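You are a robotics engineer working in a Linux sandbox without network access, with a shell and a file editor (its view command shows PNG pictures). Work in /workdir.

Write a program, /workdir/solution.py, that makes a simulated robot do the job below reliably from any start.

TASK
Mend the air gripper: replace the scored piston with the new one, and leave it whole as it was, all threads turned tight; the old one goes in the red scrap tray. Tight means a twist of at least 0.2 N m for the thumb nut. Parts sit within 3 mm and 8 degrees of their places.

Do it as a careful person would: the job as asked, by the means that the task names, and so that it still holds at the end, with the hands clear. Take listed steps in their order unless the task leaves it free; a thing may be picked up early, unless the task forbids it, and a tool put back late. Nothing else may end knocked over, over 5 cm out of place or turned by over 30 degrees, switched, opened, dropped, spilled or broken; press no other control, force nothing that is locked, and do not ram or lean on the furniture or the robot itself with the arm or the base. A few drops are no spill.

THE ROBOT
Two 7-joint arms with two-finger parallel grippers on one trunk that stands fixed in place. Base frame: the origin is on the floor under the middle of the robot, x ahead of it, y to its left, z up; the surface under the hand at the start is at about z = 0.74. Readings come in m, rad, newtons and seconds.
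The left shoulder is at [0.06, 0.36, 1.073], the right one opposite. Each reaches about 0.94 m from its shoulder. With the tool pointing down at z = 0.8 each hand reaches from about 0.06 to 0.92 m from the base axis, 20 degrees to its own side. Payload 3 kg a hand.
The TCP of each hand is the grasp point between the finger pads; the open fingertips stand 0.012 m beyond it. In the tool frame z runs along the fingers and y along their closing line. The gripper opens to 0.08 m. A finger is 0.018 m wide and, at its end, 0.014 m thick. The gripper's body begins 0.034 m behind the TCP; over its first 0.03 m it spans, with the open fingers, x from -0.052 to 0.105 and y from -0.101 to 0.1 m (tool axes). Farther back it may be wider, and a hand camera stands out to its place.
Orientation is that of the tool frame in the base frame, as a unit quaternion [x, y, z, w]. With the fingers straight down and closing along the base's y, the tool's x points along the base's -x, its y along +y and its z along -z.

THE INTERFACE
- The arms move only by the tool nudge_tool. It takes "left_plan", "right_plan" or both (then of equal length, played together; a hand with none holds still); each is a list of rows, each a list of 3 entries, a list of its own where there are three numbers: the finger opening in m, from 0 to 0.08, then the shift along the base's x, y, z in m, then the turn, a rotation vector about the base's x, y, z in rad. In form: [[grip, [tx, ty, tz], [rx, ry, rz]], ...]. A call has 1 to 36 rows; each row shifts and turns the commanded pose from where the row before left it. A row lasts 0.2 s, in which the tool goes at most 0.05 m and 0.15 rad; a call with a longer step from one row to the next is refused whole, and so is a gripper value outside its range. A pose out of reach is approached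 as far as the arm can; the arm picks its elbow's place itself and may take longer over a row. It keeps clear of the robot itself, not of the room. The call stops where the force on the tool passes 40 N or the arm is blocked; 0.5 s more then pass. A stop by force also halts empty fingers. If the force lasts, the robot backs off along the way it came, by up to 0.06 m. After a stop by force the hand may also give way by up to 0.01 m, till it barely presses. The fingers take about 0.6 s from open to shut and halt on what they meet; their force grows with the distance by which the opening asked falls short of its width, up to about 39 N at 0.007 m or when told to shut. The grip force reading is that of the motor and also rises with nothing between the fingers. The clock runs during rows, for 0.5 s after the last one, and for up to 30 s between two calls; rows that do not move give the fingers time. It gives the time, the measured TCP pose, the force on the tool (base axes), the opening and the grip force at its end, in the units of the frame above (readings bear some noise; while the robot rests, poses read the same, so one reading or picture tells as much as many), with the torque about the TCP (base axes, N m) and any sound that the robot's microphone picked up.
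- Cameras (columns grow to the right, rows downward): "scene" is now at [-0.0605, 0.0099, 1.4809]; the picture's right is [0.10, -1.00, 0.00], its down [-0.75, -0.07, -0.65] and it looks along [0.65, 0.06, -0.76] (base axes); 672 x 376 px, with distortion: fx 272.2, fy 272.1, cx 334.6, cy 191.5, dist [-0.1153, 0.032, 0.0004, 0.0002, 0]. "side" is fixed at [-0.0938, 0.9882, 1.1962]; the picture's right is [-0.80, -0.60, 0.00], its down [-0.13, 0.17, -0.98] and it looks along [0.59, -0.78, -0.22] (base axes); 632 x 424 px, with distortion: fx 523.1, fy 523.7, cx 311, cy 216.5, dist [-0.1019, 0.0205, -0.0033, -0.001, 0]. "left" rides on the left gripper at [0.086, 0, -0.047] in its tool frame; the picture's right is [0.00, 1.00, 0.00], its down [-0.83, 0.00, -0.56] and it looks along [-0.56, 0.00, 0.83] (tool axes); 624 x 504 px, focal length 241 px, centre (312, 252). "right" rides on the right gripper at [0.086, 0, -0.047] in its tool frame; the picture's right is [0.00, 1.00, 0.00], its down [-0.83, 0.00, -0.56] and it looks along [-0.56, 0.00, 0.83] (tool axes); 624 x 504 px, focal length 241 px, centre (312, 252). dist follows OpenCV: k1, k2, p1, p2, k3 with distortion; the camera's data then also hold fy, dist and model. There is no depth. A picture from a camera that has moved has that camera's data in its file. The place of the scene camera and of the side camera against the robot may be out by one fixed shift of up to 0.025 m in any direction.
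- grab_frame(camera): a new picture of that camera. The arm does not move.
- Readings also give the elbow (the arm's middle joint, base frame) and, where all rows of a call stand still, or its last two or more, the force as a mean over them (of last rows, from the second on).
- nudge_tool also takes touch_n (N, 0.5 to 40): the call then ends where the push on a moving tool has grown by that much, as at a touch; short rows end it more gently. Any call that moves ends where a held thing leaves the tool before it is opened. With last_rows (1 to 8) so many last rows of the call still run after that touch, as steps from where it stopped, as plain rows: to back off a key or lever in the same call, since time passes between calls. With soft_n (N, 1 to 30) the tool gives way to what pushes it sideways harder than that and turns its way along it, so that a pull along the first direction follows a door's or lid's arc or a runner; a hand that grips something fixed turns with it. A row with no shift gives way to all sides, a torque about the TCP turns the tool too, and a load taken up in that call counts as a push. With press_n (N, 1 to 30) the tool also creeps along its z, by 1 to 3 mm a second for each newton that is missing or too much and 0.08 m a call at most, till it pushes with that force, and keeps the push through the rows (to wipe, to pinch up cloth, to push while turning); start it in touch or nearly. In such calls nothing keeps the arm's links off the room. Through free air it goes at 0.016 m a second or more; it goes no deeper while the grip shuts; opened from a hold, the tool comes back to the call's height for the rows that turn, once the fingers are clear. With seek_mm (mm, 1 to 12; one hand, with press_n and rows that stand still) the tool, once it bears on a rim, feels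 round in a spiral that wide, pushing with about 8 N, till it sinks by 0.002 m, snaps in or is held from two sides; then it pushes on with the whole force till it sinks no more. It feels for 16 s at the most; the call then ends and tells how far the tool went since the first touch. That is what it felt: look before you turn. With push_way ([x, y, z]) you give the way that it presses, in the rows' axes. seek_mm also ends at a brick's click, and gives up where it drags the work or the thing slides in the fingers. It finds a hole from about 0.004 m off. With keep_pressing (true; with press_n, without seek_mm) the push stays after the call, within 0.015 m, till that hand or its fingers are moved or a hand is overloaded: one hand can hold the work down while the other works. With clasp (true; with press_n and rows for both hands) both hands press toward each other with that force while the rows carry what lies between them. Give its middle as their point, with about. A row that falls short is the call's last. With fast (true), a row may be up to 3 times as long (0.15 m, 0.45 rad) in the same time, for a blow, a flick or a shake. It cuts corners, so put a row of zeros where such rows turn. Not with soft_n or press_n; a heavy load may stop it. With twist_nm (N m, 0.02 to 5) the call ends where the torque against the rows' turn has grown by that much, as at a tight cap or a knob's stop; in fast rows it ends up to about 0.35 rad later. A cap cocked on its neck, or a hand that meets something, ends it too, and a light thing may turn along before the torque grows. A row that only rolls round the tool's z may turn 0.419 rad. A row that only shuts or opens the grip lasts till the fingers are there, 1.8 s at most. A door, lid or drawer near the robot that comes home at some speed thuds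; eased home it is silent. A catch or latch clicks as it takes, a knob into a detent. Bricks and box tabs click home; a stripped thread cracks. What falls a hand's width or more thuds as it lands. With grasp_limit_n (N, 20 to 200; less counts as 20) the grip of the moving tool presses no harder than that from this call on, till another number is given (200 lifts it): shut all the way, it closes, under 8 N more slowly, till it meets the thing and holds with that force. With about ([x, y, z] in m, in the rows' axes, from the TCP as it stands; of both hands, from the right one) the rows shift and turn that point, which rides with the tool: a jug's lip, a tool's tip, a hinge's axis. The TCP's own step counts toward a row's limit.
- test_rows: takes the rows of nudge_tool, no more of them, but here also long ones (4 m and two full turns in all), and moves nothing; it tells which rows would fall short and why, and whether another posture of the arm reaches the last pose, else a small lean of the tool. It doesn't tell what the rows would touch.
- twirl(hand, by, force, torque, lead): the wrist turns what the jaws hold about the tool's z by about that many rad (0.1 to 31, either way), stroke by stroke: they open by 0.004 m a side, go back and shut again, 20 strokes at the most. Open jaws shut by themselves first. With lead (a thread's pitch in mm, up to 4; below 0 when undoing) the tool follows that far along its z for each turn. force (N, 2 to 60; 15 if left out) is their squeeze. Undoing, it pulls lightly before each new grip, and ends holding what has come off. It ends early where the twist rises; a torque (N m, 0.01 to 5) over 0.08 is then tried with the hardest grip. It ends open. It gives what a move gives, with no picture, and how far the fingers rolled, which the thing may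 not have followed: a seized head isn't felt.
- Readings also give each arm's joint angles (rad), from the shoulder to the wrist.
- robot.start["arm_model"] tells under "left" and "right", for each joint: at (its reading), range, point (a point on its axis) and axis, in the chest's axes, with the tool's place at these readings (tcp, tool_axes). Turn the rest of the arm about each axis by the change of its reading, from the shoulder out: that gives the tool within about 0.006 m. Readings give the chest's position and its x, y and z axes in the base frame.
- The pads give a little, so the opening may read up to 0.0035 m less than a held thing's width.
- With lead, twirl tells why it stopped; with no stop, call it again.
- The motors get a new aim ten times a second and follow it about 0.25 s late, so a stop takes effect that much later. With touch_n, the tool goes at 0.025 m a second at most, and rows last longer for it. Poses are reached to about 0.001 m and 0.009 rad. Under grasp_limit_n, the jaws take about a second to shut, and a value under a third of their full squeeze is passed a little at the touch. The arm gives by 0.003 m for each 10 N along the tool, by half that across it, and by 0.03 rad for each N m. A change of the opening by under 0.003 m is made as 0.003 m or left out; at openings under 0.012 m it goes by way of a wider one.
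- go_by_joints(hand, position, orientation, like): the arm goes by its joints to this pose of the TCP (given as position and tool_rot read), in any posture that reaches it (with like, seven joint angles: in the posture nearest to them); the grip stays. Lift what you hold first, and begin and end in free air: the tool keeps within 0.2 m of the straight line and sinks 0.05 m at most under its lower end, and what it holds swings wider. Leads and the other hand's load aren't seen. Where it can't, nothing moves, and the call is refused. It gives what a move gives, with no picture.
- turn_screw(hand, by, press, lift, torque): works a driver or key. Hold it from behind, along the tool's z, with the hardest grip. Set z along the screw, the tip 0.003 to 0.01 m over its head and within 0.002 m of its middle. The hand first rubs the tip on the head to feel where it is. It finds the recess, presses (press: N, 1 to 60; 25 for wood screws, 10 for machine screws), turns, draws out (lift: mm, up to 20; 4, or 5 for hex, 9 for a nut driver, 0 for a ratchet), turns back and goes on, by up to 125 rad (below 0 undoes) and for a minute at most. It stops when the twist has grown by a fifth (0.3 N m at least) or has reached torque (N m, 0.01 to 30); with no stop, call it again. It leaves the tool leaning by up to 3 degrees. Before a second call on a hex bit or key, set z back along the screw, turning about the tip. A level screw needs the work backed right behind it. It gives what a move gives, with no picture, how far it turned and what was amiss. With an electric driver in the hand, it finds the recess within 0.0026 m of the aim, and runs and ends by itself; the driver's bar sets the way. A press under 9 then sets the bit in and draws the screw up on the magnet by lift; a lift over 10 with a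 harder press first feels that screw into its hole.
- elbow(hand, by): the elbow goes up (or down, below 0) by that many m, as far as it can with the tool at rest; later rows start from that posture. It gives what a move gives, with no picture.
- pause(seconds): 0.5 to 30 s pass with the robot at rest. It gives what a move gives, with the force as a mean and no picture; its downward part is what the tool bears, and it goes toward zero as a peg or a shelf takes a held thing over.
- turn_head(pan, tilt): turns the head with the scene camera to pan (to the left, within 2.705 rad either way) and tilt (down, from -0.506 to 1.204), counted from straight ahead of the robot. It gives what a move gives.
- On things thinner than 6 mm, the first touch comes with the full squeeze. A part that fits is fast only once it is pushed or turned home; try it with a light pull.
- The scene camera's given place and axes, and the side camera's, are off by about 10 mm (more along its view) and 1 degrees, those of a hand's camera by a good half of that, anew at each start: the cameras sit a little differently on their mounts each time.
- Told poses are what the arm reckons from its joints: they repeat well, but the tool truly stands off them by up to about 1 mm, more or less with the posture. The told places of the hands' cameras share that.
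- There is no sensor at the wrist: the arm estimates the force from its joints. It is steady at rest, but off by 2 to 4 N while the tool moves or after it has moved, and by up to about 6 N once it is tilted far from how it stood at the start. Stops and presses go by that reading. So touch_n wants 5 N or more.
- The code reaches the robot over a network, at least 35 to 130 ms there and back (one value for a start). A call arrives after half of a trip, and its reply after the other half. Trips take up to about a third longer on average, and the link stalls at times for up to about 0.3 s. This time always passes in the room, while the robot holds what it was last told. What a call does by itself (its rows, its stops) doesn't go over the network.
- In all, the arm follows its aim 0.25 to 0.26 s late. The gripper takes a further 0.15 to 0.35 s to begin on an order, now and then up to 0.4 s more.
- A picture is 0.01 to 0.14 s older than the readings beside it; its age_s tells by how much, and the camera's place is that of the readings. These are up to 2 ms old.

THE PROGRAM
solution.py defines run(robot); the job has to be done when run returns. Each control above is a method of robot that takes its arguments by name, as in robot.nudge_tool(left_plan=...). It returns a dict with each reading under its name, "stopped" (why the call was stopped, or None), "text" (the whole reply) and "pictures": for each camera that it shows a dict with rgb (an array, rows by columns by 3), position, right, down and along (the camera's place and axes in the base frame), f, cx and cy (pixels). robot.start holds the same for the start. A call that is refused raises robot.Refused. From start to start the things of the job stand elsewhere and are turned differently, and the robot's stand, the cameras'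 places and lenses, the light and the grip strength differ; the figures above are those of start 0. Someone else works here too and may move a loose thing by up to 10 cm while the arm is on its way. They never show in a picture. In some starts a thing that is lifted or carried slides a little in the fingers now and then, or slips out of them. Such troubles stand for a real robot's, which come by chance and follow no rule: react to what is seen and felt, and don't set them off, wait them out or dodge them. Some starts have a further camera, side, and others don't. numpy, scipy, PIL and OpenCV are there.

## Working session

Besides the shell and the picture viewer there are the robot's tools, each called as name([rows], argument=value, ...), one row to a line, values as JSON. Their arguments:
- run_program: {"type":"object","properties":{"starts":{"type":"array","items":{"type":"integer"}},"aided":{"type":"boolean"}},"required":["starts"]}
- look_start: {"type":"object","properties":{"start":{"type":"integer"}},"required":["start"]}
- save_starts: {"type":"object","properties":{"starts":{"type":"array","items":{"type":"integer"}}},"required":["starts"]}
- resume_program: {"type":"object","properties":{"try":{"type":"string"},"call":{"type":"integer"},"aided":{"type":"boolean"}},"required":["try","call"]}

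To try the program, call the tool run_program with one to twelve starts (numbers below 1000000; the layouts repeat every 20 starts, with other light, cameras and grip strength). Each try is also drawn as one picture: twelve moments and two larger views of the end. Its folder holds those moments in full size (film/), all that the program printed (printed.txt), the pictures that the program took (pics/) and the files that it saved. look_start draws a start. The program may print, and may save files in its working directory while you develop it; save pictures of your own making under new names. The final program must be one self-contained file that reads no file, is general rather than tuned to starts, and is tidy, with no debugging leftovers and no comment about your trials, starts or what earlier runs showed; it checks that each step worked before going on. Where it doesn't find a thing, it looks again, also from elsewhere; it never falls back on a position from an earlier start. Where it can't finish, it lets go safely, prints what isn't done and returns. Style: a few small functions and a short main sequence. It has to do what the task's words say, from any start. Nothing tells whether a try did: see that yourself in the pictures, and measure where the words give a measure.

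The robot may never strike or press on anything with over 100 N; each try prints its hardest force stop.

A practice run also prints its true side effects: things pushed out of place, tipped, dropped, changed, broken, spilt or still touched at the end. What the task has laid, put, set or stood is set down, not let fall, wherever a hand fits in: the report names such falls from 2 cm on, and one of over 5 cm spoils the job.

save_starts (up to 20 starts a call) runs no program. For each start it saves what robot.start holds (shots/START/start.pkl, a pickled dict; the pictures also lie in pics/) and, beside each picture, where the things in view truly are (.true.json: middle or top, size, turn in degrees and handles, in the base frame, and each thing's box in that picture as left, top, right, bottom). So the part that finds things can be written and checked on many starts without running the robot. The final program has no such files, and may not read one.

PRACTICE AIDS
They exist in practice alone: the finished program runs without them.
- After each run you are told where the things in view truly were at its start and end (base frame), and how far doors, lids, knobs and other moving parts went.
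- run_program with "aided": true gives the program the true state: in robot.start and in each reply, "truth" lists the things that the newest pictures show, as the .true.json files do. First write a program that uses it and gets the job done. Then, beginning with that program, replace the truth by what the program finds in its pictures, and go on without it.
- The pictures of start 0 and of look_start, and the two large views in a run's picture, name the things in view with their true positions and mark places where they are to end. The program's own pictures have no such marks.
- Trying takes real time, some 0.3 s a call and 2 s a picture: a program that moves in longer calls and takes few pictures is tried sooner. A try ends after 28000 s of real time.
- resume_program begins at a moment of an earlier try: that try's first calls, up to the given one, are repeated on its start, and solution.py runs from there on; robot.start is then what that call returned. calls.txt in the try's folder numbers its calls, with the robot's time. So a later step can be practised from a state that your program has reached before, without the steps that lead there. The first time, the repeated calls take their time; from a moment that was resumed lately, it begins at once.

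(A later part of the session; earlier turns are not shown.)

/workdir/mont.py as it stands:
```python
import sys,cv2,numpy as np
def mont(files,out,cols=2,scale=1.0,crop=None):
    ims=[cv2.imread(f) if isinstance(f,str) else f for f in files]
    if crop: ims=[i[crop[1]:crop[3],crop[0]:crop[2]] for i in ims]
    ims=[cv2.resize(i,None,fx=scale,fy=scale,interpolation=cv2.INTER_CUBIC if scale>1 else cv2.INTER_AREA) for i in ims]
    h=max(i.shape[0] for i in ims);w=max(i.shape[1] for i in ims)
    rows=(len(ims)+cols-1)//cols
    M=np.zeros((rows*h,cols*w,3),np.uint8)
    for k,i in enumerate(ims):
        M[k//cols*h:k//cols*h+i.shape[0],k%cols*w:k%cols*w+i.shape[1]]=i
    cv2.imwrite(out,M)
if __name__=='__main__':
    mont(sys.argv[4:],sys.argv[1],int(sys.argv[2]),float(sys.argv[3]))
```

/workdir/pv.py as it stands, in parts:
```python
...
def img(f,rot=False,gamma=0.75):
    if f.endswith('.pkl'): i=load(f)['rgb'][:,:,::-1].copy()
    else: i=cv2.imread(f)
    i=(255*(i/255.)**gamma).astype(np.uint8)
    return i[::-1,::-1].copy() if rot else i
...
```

```bash
cd /workdir && for s in 15 8 19 6 13 17 10; do echo "=== $s"; grep -nE '^\[(rest|more)\]|torque grew|_tight|_screwed' runs/011_start$s/log.txt | sed -E 's/p=\[[^]]*\] e=\[[^]]*\] //' | cut -c1-130 | awk '{print}' | sed -E 's/t=[0-9.]+ //; s/gap=//; s/stopped in //; s/the torque grew.*/TQ/'; done | grep -v '^$' | head -130
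```

```text
=== 15
207:  PIC 056_screwed nut [570, -20, 850] y-85 t0
215:[stroke] rv=[0.0 -0.1 -69.9] F=[2.8 -3.7 0.7] M=[-0.07 0.06 -0.17] 24.8 gf=43.7 row 3: TQ
216:[rest] rv=[0.0 -0.1 -69.6] F=[5.3 -4.1 0.6] M=[0.03 0.20 0.03] 24.6 gf=43.7 
217:  PIC 057_tight nut [570, -20, 848] y-109 t0
219:  PIC 058_tight2 
239:  PIC 063_screwed nut [570, 120, 850] y-30 t0
247:[stroke] rv=[0.1 0.1 -59.9] F=[-0.5 0.6 0.3] M=[-0.04 0.05 0.15] 24.8 gf=43.2 row 3: TQ
248:[rest] rv=[0.2 0.1 -60.0] F=[-0.3 0.8 0.4] M=[-0.03 0.02 0.16] 24.8 gf=43.6 
249:  PIC 064_tight nut [570, 120, 848] y-22 t0
250:[more] rv=[0.1 0.2 -61.5] F=[0.0 -0.5 -0.4] M=[0.02 0.04 0.16] 24.7 gf=43.8 
251:[more] rv=[0.1 0.1 -63.5] F=[0.0 -0.9 -0.4] M=[0.03 0.06 0.07] 24.4 gf=43.8 
252:[more] rv=[0.1 0.1 -65.0] F=[-0.3 -0.9 0.2] M=[0.07 0.04 0.07] 24.4 gf=44.4 
253:[more] rv=[0.1 0.1 -66.5] F=[-0.1 -1.3 -0.1] M=[0.15 0.03 0.13] 24.4 gf=43.6 
254:[more] rv=[0.1 0.1 -68.4] F=[-0.8 0.0 1.5] M=[0.12 0.08 0.13] 24.4 gf=43.4 
255:[more] rv=[0.1 0.1 -70.0] F=[0.0 -0.5 1.5] M=[-0.04 0.09 0.21] 24.4 gf=44.3 
256:[more] rv=[0.1 0.1 -71.6] F=[-0.1 -0.2 1.5] M=[0.03 0.05 0.23] 24.4 gf=44.3 
257:[more] rv=[0.1 0.2 -73.4] F=[-0.9 0.2 2.5] M=[0.12 0.01 0.17] 24.4 gf=43.9 
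258:[more] rv=[0.2 0.2 -74.9] F=[-1.8 -0.5 2.4] M=[0.17 -0.01 0.27] 24.4 gf=44.4 
259:[more] rv=[0.1 0.2 -76.8] F=[0.3 -2.4 0.9] M=[0.00 -0.09 0.27] 24.4 gf=43.9 
260:[more] rv=[0.2 0.2 -78.2] F=[0.9 -2.0 1.2] M=[-0.02 0.04 0.44] 24.4 gf=43.6 
261:[more] rv=[0.2 0.2 -80.0] F=[-0.8 -1.1 1.6] M=[0.05 -0.10 0.42] 24.4 gf=43.7 
262:[more] rv=[0.2 0.2 -81.8] F=[0.7 -1.7 0.8] M=[0.13 0.15 0.41] 24.4 gf=44.1 
263:[more] rv=[0.3 0.3 -83.4] F=[-1.7 2.4 3.1] M=[0.15 -0.03 0.48] 24.4 gf=44.1 
265:  PIC 065_tight2 nut [570, 120, 848] y-36 t0
=== 8
221:  PIC 062_screwed nut [570, -70, 850] y-5 t0
229:[stroke] rv=[-0.1 -0.2 -54.4] F=[-0.2 -1.2 0.7] M=[0.24 0.03 -0.06] 24.4 gf=45.3 row 3: TQ
230:[rest] rv=[-0.1 -0.2 -54.1] F=[0.2 -0.7 0.9] M=[0.29 -0.34 0.13] 24.4 gf=45.0 
231:  PIC 063_tight nut [570, -70, 848] y-8 t0
233:  PIC 064_tight2 
253:  PIC 069_screwed jaw [570, 32, 847] y89 t0; nut [570, 70, 850] y-119 t0
259:[stroke] rv=[-0.0 -0.0 -142.8] F=[2.9 -2.6 1.4] M=[0.39 -0.01 -0.28] 24.6 gf=45.2 row 5: the torque gre
260:[rest] rv=[-0.0 -0.0 -142.6] F=[1.1 -2.6 1.5] M=[0.56 0.06 -0.09] 24.4 gf=45.2 
261:  PIC 070_tight jaw [571, 32, 847] y89 t0; nut [570, 70, 848] y-98 t0
262:[more] rv=[-0.2 0.2 -143.5] F=[2.2 -2.3 1.3] M=[0.21 -0.21 0.20] 24.4 gf=44.6 
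263:[more] rv=[-0.0 -0.0 -145.0] F=[3.1 -2.9 1.0] M=[0.31 -0.04 0.28] 24.4 gf=45.1 
264:[more] rv=[-0.0 -0.0 -146.6] F=[1.1 -2.4 1.1] M=[0.34 -0.03 0.30] 24.4 gf=44.8 
265:[more] rv=[-0.0 -0.0 -148.2] F=[2.7 -3.1 0.7] M=[0.23 0.15 0.42] 24.6 gf=45.0 
266:[more] rv=[-0.0 -0.0 -149.9] F=[4.7 -1.8 0.3] M=[-0.05 -0.08 0.55] 24.6 gf=45.1 
267:[more] rv=[-0.0 -0.0 -151.8] F=[0.0 -1.1 2.7] M=[0.32 -0.04 0.64] 24.8 gf=45.1 
268:[more] rv=[-0.0 -0.0 -153.7] F=[3.5 -0.3 1.6] M=[-0.15 -0.05 0.39] 24.8 gf=45.1 
269:[more] rv=[-0.0 0.2 -155.4] F=[1.2 -0.5 0.9] M=[-0.17 -0.16 0.41] 25.0 gf=45.0 
270:[more] rv=[-0.0 -0.0 -157.0] F=[1.1 -0.9 1.0] M=[0.03 -0.04 0.43] 25.0 gf=45.0 
271:[more] rv=[-0.0 -0.0 -158.7] F=[3.3 -3.4 0.8] M=[0.47 0.01 0.39] 25.0 gf=44.9 
272:[more] rv=[-0.0 -0.0 -160.8] F=[-0.6 -0.9 2.5] M=[0.22 -0.09 0.55] 25.0 gf=44.9 
273:[more] rv=[-0.0 -0.0 -162.5] F=[3.1 -0.8 1.7] M=[-0.01 0.04 0.26] 25.0 gf=45.2 
274:[more] rv=[-0.0 -0.0 -164.1] F=[-0.4 0.1 2.3] M=[0.18 -0.07 0.25] 25.0 gf=45.2 
275:[more] rv=[-0.0 -0.0 -166.1] F=[0.1 0.1 0.7] M=[-0.09 -0.29 0.15] 24.8 gf=44.8 
277:  PIC 071_tight2 jaw [571, 30, 847] y90 t1; nut [570, 70, 848] y-100 t0
=== 19
207:  PIC 056_screwed nut [570, -20, 850] y-88 t0
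215:[stroke] rv=[0.2 0.0 -60.1] F=[-1.0 -3.1 -0.1] M=[0.16 -0.14 -0.22] 24.4 gf=45.8 row 3: TQ
216:[rest] rv=[0.1 0.0 -59.9] F=[-0.5 -2.7 -0.4] M=[0.16 -0.05 -0.17] 24.4 gf=46.3 
217:  PIC 057_tight nut [570, -20, 848] y-106 t0
219:  PIC 058_tight2 
239:  PIC 063_screwed jaw [570, 80, 847] y88 t1; nut [570, 120, 850] y52 t0
241:[stroke] rv=[-0.3 0.9 -147.7] F=[0.2 -0.7 -0.8] M=[0.02 0.11 0.32] 24.8 gf=46.1 row 5: TQ
242:[rest] rv=[-0.3 0.8 -147.6] F=[-0.1 -1.0 -0.8] M=[0.04 0.09 0.29] 24.8 gf=45.8 
243:  PIC 064_tight jaw [570, 79, 847] y88 t1; nut [570, 120, 849] y-65 t0
244:[more] rv=[-0.9 0.6 -148.4] F=[0.7 -1.0 -0.5] M=[-0.11 0.24 0.72] 24.8 gf=46.4 
245:[more] rv=[-1.1 0.5 -149.3] F=[0.4 -0.8 0.2] M=[-0.27 0.37 1.29] 24.8 gf=46.2 
246:[more] rv=[-1.4 0.5 -149.9] F=[1.4 -1.2 -0.1] M=[-0.23 0.63 1.92] 24.8 gf=46.3 
247:[more] rv=[-1.7 0.5 -150.6] F=[1.5 -1.3 0.3] M=[-0.24 0.62 2.44] 24.8 gf=45.9 
248:[more] rv=[-2.0 0.5 -151.5] F=[3.0 0.3 0.0] M=[-0.30 0.84 2.73] 24.8 gf=46.2 
249:[more] rv=[-2.5 0.6 -153.0] F=[5.5 -0.9 0.5] M=[-0.18 1.26 2.86] 24.8 gf=46.2 
250:[more] rv=[-1.9 -1.1 -157.8] F=[6.1 0.6 -0.6] M=[-0.80 0.61 1.44] 24.4 gf=46.3 
251:[more] rv=[-2.4 -1.3 -158.9] F=[6.8 2.8 1.0] M=[-1.07 0.84 1.66] 24.4 gf=46.0 
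252:[more] rv=[-0.2 -0.3 -163.0] F=[8.8 4.3 0.6] M=[-0.78 0.16 0.40] 24.4 gf=45.9 
253:[more] rv=[-0.0 -0.7 -164.4] F=[7.9 0.9 -0.1] M=[-0.57 0.15 0.58] 24.4 gf=46.0 
254:[more] rv=[-0.0 -0.7 -166.4] F=[8.5 1.0 -0.3] M=[-0.44 0.25 0.48] 24.4 gf=46.6 
255:[more] rv=[-0.0 -0.8 -168.2] F=[10.3 1.8 -1.5] M=[-0.64 0.32 0.40] 24.4 gf=46.0 
256:[more] rv=[-0.2 -0.7 -169.9] F=[10.0 0.6 -0.4] M=[-0.66 0.30 0.38] 24.4 gf=45.9 
257:[more] rv=[-0.0 -0.7 -171.7] F=[11.5 1.2 0.0] M=[-0.67 0.48 0.37] 24.4 gf=46.0 
259:  PIC 065_tight2 wedge [570, 49, 820] y-90 t0; jaw [570, 78, 847] y90 t1; nut [570, 120, 849] y-96 t0
=== 6
208:  PIC 056_screwed jaw [621, -80, 847] y-88 t0; cover [621, -50, 834] y-90 t0; nut [620, -120, 849] y-142 t0
214:[stroke] rv=[0.3 0.1 -124.5] F=[0.5 4.5 2.6] M=[-0.27 -0.16 0.28] 25.1 gf=37.6 row 5: TQ
215:[rest] rv=[0.1 0.3 -124.7] F=[0.9 3.5 2.2] M=[-0.36 -0.37 0.02] 25.1 gf=38.0 
216:  PIC 057_tight wedge [621, -50, 820] y-89 t1; jaw [620, -79, 847] y-88 t0; cover [620, -50, 834] y-89 t0; nut [620, -120, 848
218:  PIC 058_tight2 
238:  PIC 063_screwed wedge [621, -50, 820] y-90 t1; jaw [620, -79, 847] y-89 t0; jaw [619, -21, 847] y89 t1; nut [620, 20, 850] y
242:[stroke] rv=[-0.3 -0.5 -148.4] F=[-0.8 -0.2 0.7] M=[-0.10 -0.13 0.05] 24.4 gf=38.0 row 5: the torque gr
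243:[rest] rv=[-0.5 -0.6 -148.4] F=[-1.1 -0.3 0.6] M=[-0.12 -0.16 0.02] 24.4 gf=38.1 
244:  PIC 064_tight jaw [619, -21, 847] y90 t1; nut [620, 20, 849] y76 t0
246:  PIC 065_tight2 jaw [620, -21, 847] y90 t0
=== 13
208:  PIC 056_screwed nut [620, 30, 850] y-42 t0
214:[stroke] rv=[-0.2 0.2 -147.3] F=[1.1 0.0 1.0] M=[-0.02 -0.08 -0.15] 25.0 gf=39.7 row 5: TQ
215:[rest] rv=[-0.2 -0.0 -146.8] F=[3.4 -2.8 0.8] M=[0.16 0.00 -0.04] 25.0 gf=39.9 
216:  PIC 057_tight nut [620, 30, 848] y-30 t0
218:  PIC 058_tight2 
238:  PIC 063_screwed nut [620, 170, 850] y-13 t0
246:[stroke] rv=[0.1 0.1 -64.4] F=[2.5 -1.3 -0.7] M=[-0.26 0.04 0.34] 24.5 gf=39.5 row 3: TQ
247:[rest] rv=[0.1 0.1 -64.4] F=[-0.2 -0.5 0.1] M=[-0.28 -0.09 0.26] 24.4 gf=40.3 
248:  PIC 064_tight nut [620, 170, 848] y-18 t0
250:  PIC 065_tight2 
=== 17
208:  PIC 056_screwed nut [570, -120, 850] y-119 t0
214:[stroke] rv=[0.3 -0.0 -139.8] F=[-2.6 -0.2 2.1] M=[0.37 -0.02 0.12] 24.3 gf=47.8 row 5: TQ
215:[rest] rv=[0.4 -0.0 -139.8] F=[-3.0 -0.1 2.2] M=[0.40 -0.11 0.12] 24.3 gf=47.7 
216:  PIC 057_tight nut [570, -120, 848] y-93 t0
218:  PIC 058_tight2 
=== 10
233:  PIC 064_screwed nut [570, 30, 850] y15 t0
241:[stroke] rv=[0.1 0.1 -95.9] F=[0.9 -0.3 -0.4] M=[-0.15 0.12 0.06] 24.4 gf=53.4 row 4: TQ
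242:[rest] rv=[0.1 0.1 -95.9] F=[0.5 -0.5 -0.3] M=[-0.15 0.10 0.08] 24.4 gf=52.7 
243:  PIC 065_tight nut [570, 30, 848] y11 t0
245:  PIC 066_tight2 
```

```bash
cd /workdir && f(){ sed -n "$2p" runs/011_start$1/log.txt | sed -E 's/ e=\[[^]]*\]//; s/ M=\[[^]]*\]//' | cut -c1-200; echo; }; f 8 125,150; f 10 22,36; f 10 130,143; f 17 220,234;  for s in 0 2 3 5 6 8 10 13 14 15 17 19; do echo -n "$s: "; grep 'in hand' runs/011_start$s/log.txt | sed 's/ *in hand //' | tr -s ' ' | head -6 | tr '\n' ';'; echo; done
```

```text
  PIC 032_look_new 
[go] t=234.4 p=[309.8 248.2 779.6] rv=[-0.3 -0.3 -90.0] F=[0.8 -1.4 0.9] gap=39.9 gf=0.2 
[grip] t=235.8 p=[309.6 247.9 779.8] rv=[-0.3 -0.3 -90.0] F=[0.3 -2.2 0.6] gap=13.4 gf=45.0 
  PIC 033_grip_new 
[carry] t=237.8 p=[344.2 215.2 846.6] rv=[0.1 0.4 -90.0] F=[1.1 0.9 0.7] gap=0.0 gf=34.1 stopped in row 7: the held thing left the tool
!!!! LOST new
  PIC 034_lost_new new [314, 269, 770] y88 t0
[go] t=241.8 p=[344.3 215.6 946.2] rv=[-0.1 0.3 -89.8] F=[0.4 -0.5 0.5] gap=80.0 gf=0.1 
  PIC 035_lost2_new 
  PIC 036_lost3_new 
[go] t=244.3 p=[310.5 248.0 830.0] rv=[0.1 0.1 -90.0] F=[1.3 -0.4 0.3] gap=39.9 gf=0.0 
  PIC 037_look_new 
!!!! MOVED new 0.02137755832643197
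[go] t=245.2 p=[314.1 268.9 830.3] rv=[-0.1 0.0 -89.8] F=[1.2 -0.8 1.4] gap=39.9 gf=0.2 
  PIC 038_look_new 
[go] t=246.8 p=[314.4 268.8 779.8] rv=[0.0 0.0 -89.8] F=[2.2 -0.7 0.4] gap=39.9 gf=0.1 
[grip] t=248.0 p=[314.4 269.0 779.6] rv=[-0.0 -0.0 -90.0] F=[1.6 -1.1 0.6] gap=13.4 gf=45.1 
  PIC 039_grip_new new [315, 269, 770] y87 t0
[carry] t=252.4 p=[570.6 -0.5 845.7] rv=[-0.0 0.1 -90.0] F=[1.8 -0.9 1.0] gap=13.4 gf=45.1 
  PIC 040_over_new new [571, 0, 836] y87 t0
   in hand [0.4 0.5 0.3] 0
[down new] t=255.5 p=[569.9 0.2 807.7] rv=[0.0 0.1 -89.8] F=[1.5 -0.4 1.2] gap=13.4 gf=45.2 stopped in row 12: TOUCH
   short by 3.7
[grip] t=256.7 p=[569.9 0.2 807.7] rv=[0.0 0.1 -89.8] F=[1.8 -0.6 1.2] gap=40.3 gf=0.0 
[go] t=257.9 p=[570.2 -0.5 858.0] rv=[0.0 0.0 -89.8] F=[0.3 -0.3 -0.1] gap=40.3 gf=0.0 
  PIC 041_left_new new [569, 0, 794] y86 t0

[pull] t=71.8 p=[569.8 170.3 874.6] rv=[-0.1 0.0 -31.3] F=[0.4 0.7 -0.9] gap=24.8 gf=53.3 
  PIC 006_off nut [570, 170, 866] y-32 t0
[carry] t=75.8 p=[419.8 170.4 776.5] rv=[-0.3 -0.1 -89.8] F=[1.0 0.7 0.3] gap=24.8 gf=52.9 
  PIC 007_over_nut+ nut [419, 170, 751] y-93 t0
   in hand [ -0.8  -0.4 -16.9] 0
!!!! SLID nut+
[down nut+] t=76.5 p=[419.8 169.9 779.9] rv=[-0.1 -0.1 -89.8] F=[0.1 -0.8 0.3] gap=0.0 gf=40.4 stopped in row 1: the held thing left the tool
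   short by 3.9
!!!! LOST nut+
  PIC 008_lost_nut+ nut [420, 170, 750] y-93 t0
[go] t=80.5 p=[419.9 170.1 880.0] rv=[-0.1 -0.4 -89.8] F=[0.6 -0.7 0.2] gap=80.0 gf=0.0 
  PIC 009_lost2_nut+ 
  PIC 010_lost3_nut+ 
[go] t=83.7 p=[570.2 29.7 880.1] rv=[-0.3 -0.0 -148.9] F=[0.0 0.3 0.3] gap=35.7 gf=0.2 
[go] t=84.8 p=[570.2 29.7 855.1] rv=[-0.3 -0.0 -148.9] F=[0.2 0.2 1.6] gap=35.7 gf=0.1 

[go] t=238.9 p=[572.2 385.1 780.1] rv=[-0.1 -0.1 -90.0] F=[1.3 -0.2 0.7] gap=39.8 gf=0.0 
[grip] t=240.3 p=[572.0 385.2 779.8] rv=[-0.1 -0.1 -90.0] F=[1.3 -0.5 0.2] gap=13.3 gf=53.1 
  PIC 035_grip_new 
[carry] t=242.5 p=[571.7 333.0 846.5] rv=[-0.0 -0.0 -90.0] F=[2.2 -0.2 0.1] gap=0.0 gf=41.1 stopped in row 7: the held thing left the tool
!!!! LOST new
  PIC 036_lost_new new [584, 386, 770] y-121 t0
[go] t=246.4 p=[571.3 333.3 946.2] rv=[-0.3 0.1 -89.9] F=[2.4 0.7 0.1] gap=79.8 gf=0.1 
  PIC 037_lost2_new 
  PIC 038_lost3_new 
[go] t=249.1 p=[571.9 385.4 829.7] rv=[-0.3 0.1 -89.9] F=[2.0 0.0 -1.1] gap=39.8 gf=0.1 
  PIC 039_look_new 
!!!! MOVED new 0.012041594578792305
[go] t=250.0 p=[583.8 386.2 830.0] rv=[-0.3 0.1 -89.9] F=[1.8 0.2 -0.1] gap=39.8 gf=0.0 
  PIC 040_look_new 

[go] t=374.4 p=[509.2 149.8 804.8] rv=[-0.1 0.1 -90.0] F=[0.0 -0.8 1.5] gap=40.3 gf=0.1 
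  PIC 059_look_nut+ 
[go] t=375.8 p=[509.3 149.7 753.0] rv=[-0.1 0.1 -90.2] F=[-0.5 -1.7 0.1] gap=40.3 gf=0.0 
[grip] t=376.9 p=[509.4 150.0 752.8] rv=[-0.1 0.1 -90.2] F=[-0.5 -2.6 0.0] gap=25.1 gf=47.9 
  PIC 060_grip_nut+ nut [509, 150, 751] y-60 t0
[carry] t=379.7 p=[540.2 83.8 871.6] rv=[0.1 0.1 -60.0] F=[-1.3 0.8 -0.4] gap=0.0 gf=33.5 heard: thud | stopped in row 12: the held thing left the tool
!!!! LOST nut+
  PIC 061_lost_nut+ nut [571, 79, 751] y129 t180
[go] t=383.5 p=[539.6 84.1 971.4] rv=[0.0 -0.1 -60.3] F=[0.2 -2.6 -0.7] gap=80.2 gf=0.1 
  PIC 062_lost2_nut+ 
  PIC 063_lost3_nut+ 
[go] t=386.1 p=[510.4 150.1 803.9] rv=[-0.1 0.3 -90.1] F=[0.6 -1.2 2.4] gap=39.9 gf=0.1 
  PIC 064_look_nut+ 
!!!! MOVED nut+ 0.09360689077199401
ABORT nut+

0: [-0.6 -0.2 -0.3] 0;[0.2 0.4 0.4] 0;[-0.1 -0.5 -2.6] 0;[ 0.7 -0.6 0. ] 0;[-0.2 -0.3 0. ] 0;[-0.1 -0.1 0.3] 0;
2: [-0.7 0.4 0.5] 0;[-0.2 -0.2 0.5] 0;[-0.4 0. -1.9] 0;[-0.4 -0.3 -0.3] 0;[ 0.4 -0. -1.1] 0;[ 0.5 0.1 -0.5] 0;
3: [-0.1 -0.2 -0.7] 0;[ 0.1 -0.1 -0.4] 0;[-0.6 -0.5 -1.1] 0;[0.3 0.1 0.2] 0;[ 0. -0.3 -0.5] 0;[ 0.4 -0.7 -0.4] 0;
5: [0.3 0.8 0.4] 0;[ 0. 0.9 -0.8] 0;[-0.7 -0.2 -1.5] 0;[-0.5 -0.2 0.3] 0;[-0.4 0.1 -0.5] 0;[-0.4 0.1 -4.3] 1;
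6: [-0.7 1.3 -0.3] 0;[-0.2 0.7 -0.1] 0;[ 0. 0.1 -1.8] 0;[ 0.2 -0.3 -0.8] 0;[-0.1 0.4 0.7] 0;[-0.8 0.8 -3.6] 0;
8: [ 0.9 -0.6 -0.9] 0;[ 0.7 -0.9 -0.6] 0;[ 0.2 -1.5 -2.2] 0;[0.7 0.8 0.7] 0;[1. 0.3 0.1] 0;[-0.2 -1.2 0.6] 0;
10: [ -0.8 -0.4 -16.9] 0;[ 0.7 -0.4 -1.2] 0;[0.2 0.2 0. ] 0;[ 0.5 0.3 -0.2] 0;[ 0.3 -0.2 0.3] 0;[ 0.5 -0.2 0.3] 0;
13: [-0.6 0.6 -0.8] 0;[-0.2 0.6 0.4] 0;[-0.8 0.1 -2. ] 0;[-0.1 0.6 -1. ] 0;[0. 0.7 0.4] 0;[-0.3 0.3 0.3] 0;
14: [0. 0.7 0. ] 0;[0.1 0.6 0.1] 0;[ 0.7 -0.5 -2.6] 0;[0. 0.4 0.7] 0;[-0.2 0.6 0.4] 0;[ 0. -0.2 0.5] 0;
15: [ 0.2 0.7 -0.2] 0;[ 0. -0.9 -0.2] 0;[-0.2 -0.5 -2.2] 0;[-0.4 0.1 0.4] 0;[-0.2 -0.1 0.3] 0;[-0.4 -0.2 0.5] 0;
17: [0.2 0. 0.1] 0;[-0.3 0.1 0.2] 0;[ 0.8 0.7 -4.7] 3;[ 0.3 -1.2 0.7] 0;[ 0. -0.5 0.8] 0;[ 0.3 -0.5 -0.1] 0;
19: [ 0.6 -0.4 0.1] 0;[-0.5 -1.5 0.9] 0;[ 0.2 0. -1.6] 0;[ 0.3 0.7 -0.4] 0;[-0.2 0.6 0.1] 0;[ 0.6 0.9 -0.3] 0;
```

```bash
cd /workdir && cat pv.py && ls runs/011_start15/*.pkl | xargs -n1 basename | tr '\n' ' ' && python3 pv.py runs/011_start15/00[1-4]*.pkl runs/011_start15/015*.pkl runs/011_start15/016*.pkl -r -c 3 -s 1 -o v/a.png
```

```text
import sys,pickle,cv2,numpy as np
from mont import mont
def load(f):
    return pickle.load(open(f,'rb'))
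def img(f,rot=False,gamma=0.75):
    if f.endswith('.pkl'): i=load(f)['rgb'][:,:,::-1].copy()
    else: i=cv2.imread(f)
    i=(255*(i/255.)**gamma).astype(np.uint8)
    return i[::-1,::-1].copy() if rot else i
if __name__=='__main__':
    import argparse
    a=argparse.ArgumentParser(); a.add_argument('files',nargs='+'); a.add_argument('-o',default='v/a.png'); a.add_argument('-c',type=int,default=2); a.add_argument('-s',type=float,default=1); a.add_argument('-r',action='store_true'); a.add_argument('-x',type=int,nargs=4); a.add_argument('-g',type=float,default=0.75)
    a=a.parse_args()
    mont([img(f,a.r,a.g) for f in a.files],a.o,a.c,a.s,a.x)
001_survey.pkl 002_cal0.pkl 003_cal1.pkl 004_cal2.pkl 005_scene.pkl 006_off.pkl 007_over_nut+.pkl 008_left_nut+.pkl 009_off.pkl 010_over_nut-.pkl 011_left_nut-.pkl 012_look_cover.pkl 013_grip_cover.pkl 014_over_cover.pkl 015_left_cover.pkl 016_look_jaw+.pkl 017_grip_jaw+.pkl 018_over_jaw+.pkl 019_left_jaw+.pkl 020_look_jaw-.pkl 021_grip_jaw-.pkl 022_over_jaw-.pkl 023_left_jaw-.pkl 024_look_guide.pkl 025_grip_guide.pkl 026_over_guide.pkl 027_left_guide.pkl 028_look_old.pkl 029_grip_old.pkl 030_over_old.pkl 031_left_old.pkl 032_look_new.pkl 033_grip_new.pkl 034_over_new.pkl 035_left_new.pkl 036_look_guide.pkl 037_grip_guide.pkl 038_over_guide.pkl 039_left_guide.pkl 040_look_jaw-.pkl 041_grip_jaw-.pkl 042_over_jaw-.pkl 043_left_jaw-.pkl 044_look_jaw+.pkl 045_grip_jaw+.pkl 046_over_jaw+.pkl 047_left_jaw+.pkl 048_look_cover.pkl 049_grip_cover.pkl 050_over_cover.pkl 051_left_cover.pkl 052_look_nut-.pkl 053_grip_nut-.pkl 054_over_nut-.pkl 055_started.pkl 056_screwed.pkl 057_tight.pkl 058_tight2.pkl 059_look_nut+.pkl 060_grip_nut+.pkl 061_over_nut+.pkl 062_started.pkl 063_screwed.pkl 064_tight.pkl 065_tight2.pkl 066_end.pkl 
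```

View /workdir/v/a.png

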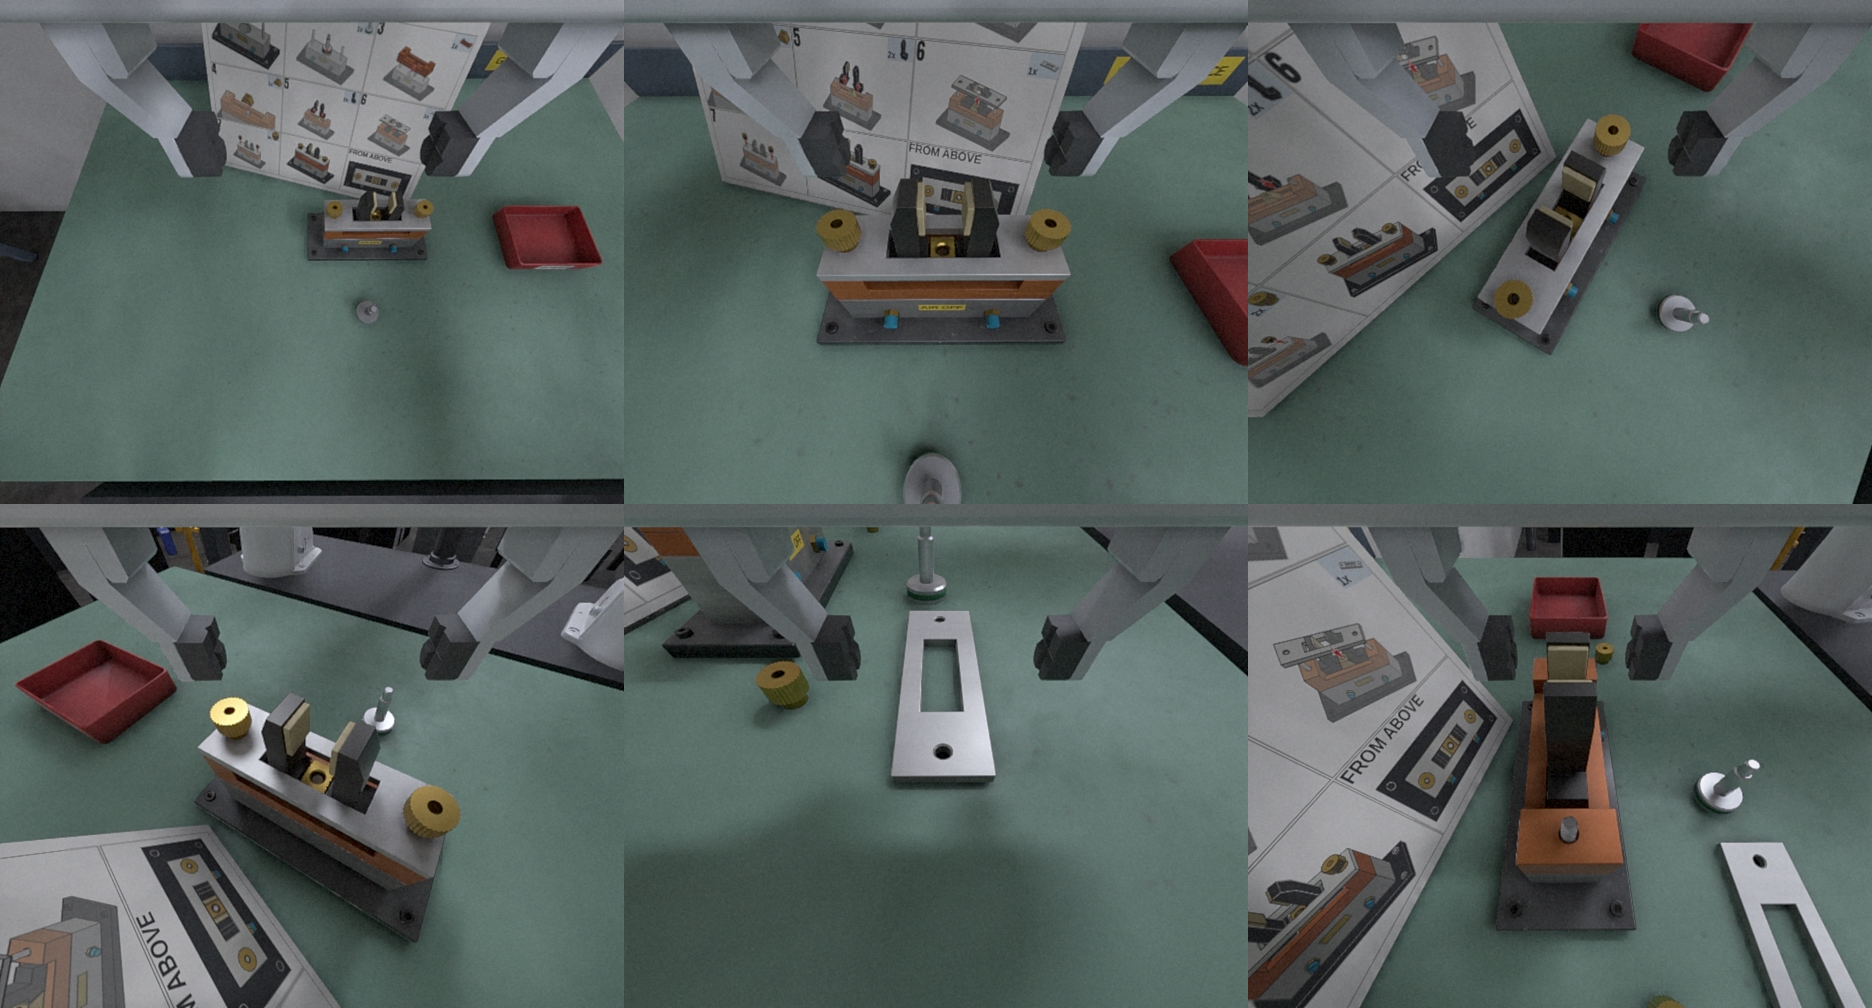

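```bash
cd /workdir && python3 - <<'E'
from pv import *
R='runs/011_start15/'
def crop(f,x0,y0,x1,y1,s):
    return cv2.resize(img(R+f,True,0.55)[y0:y1,x0:x1],None,fx=s,fy=s,interpolation=cv2.INTER_CUBIC)
a=crop('004_cal2.pkl',40,0,280,200,3)
b=crop('002_cal0.pkl',180,160,460,360,3)
c=crop('004_cal2.pkl',180,170,480,440,2.4)
d=crop('027_left_guide.pkl',170,60,470,330,2.4)
top=np.hstack([a,b]); bot=np.hstack([c,d]); bot=np.pad(bot,((0,0),(0,top.shape[1]-bot.shape[1]),(0,0)))
cv2.imwrite('v/a.png',np.vstack([top,bot]))
E
```

```text
(no output)
```

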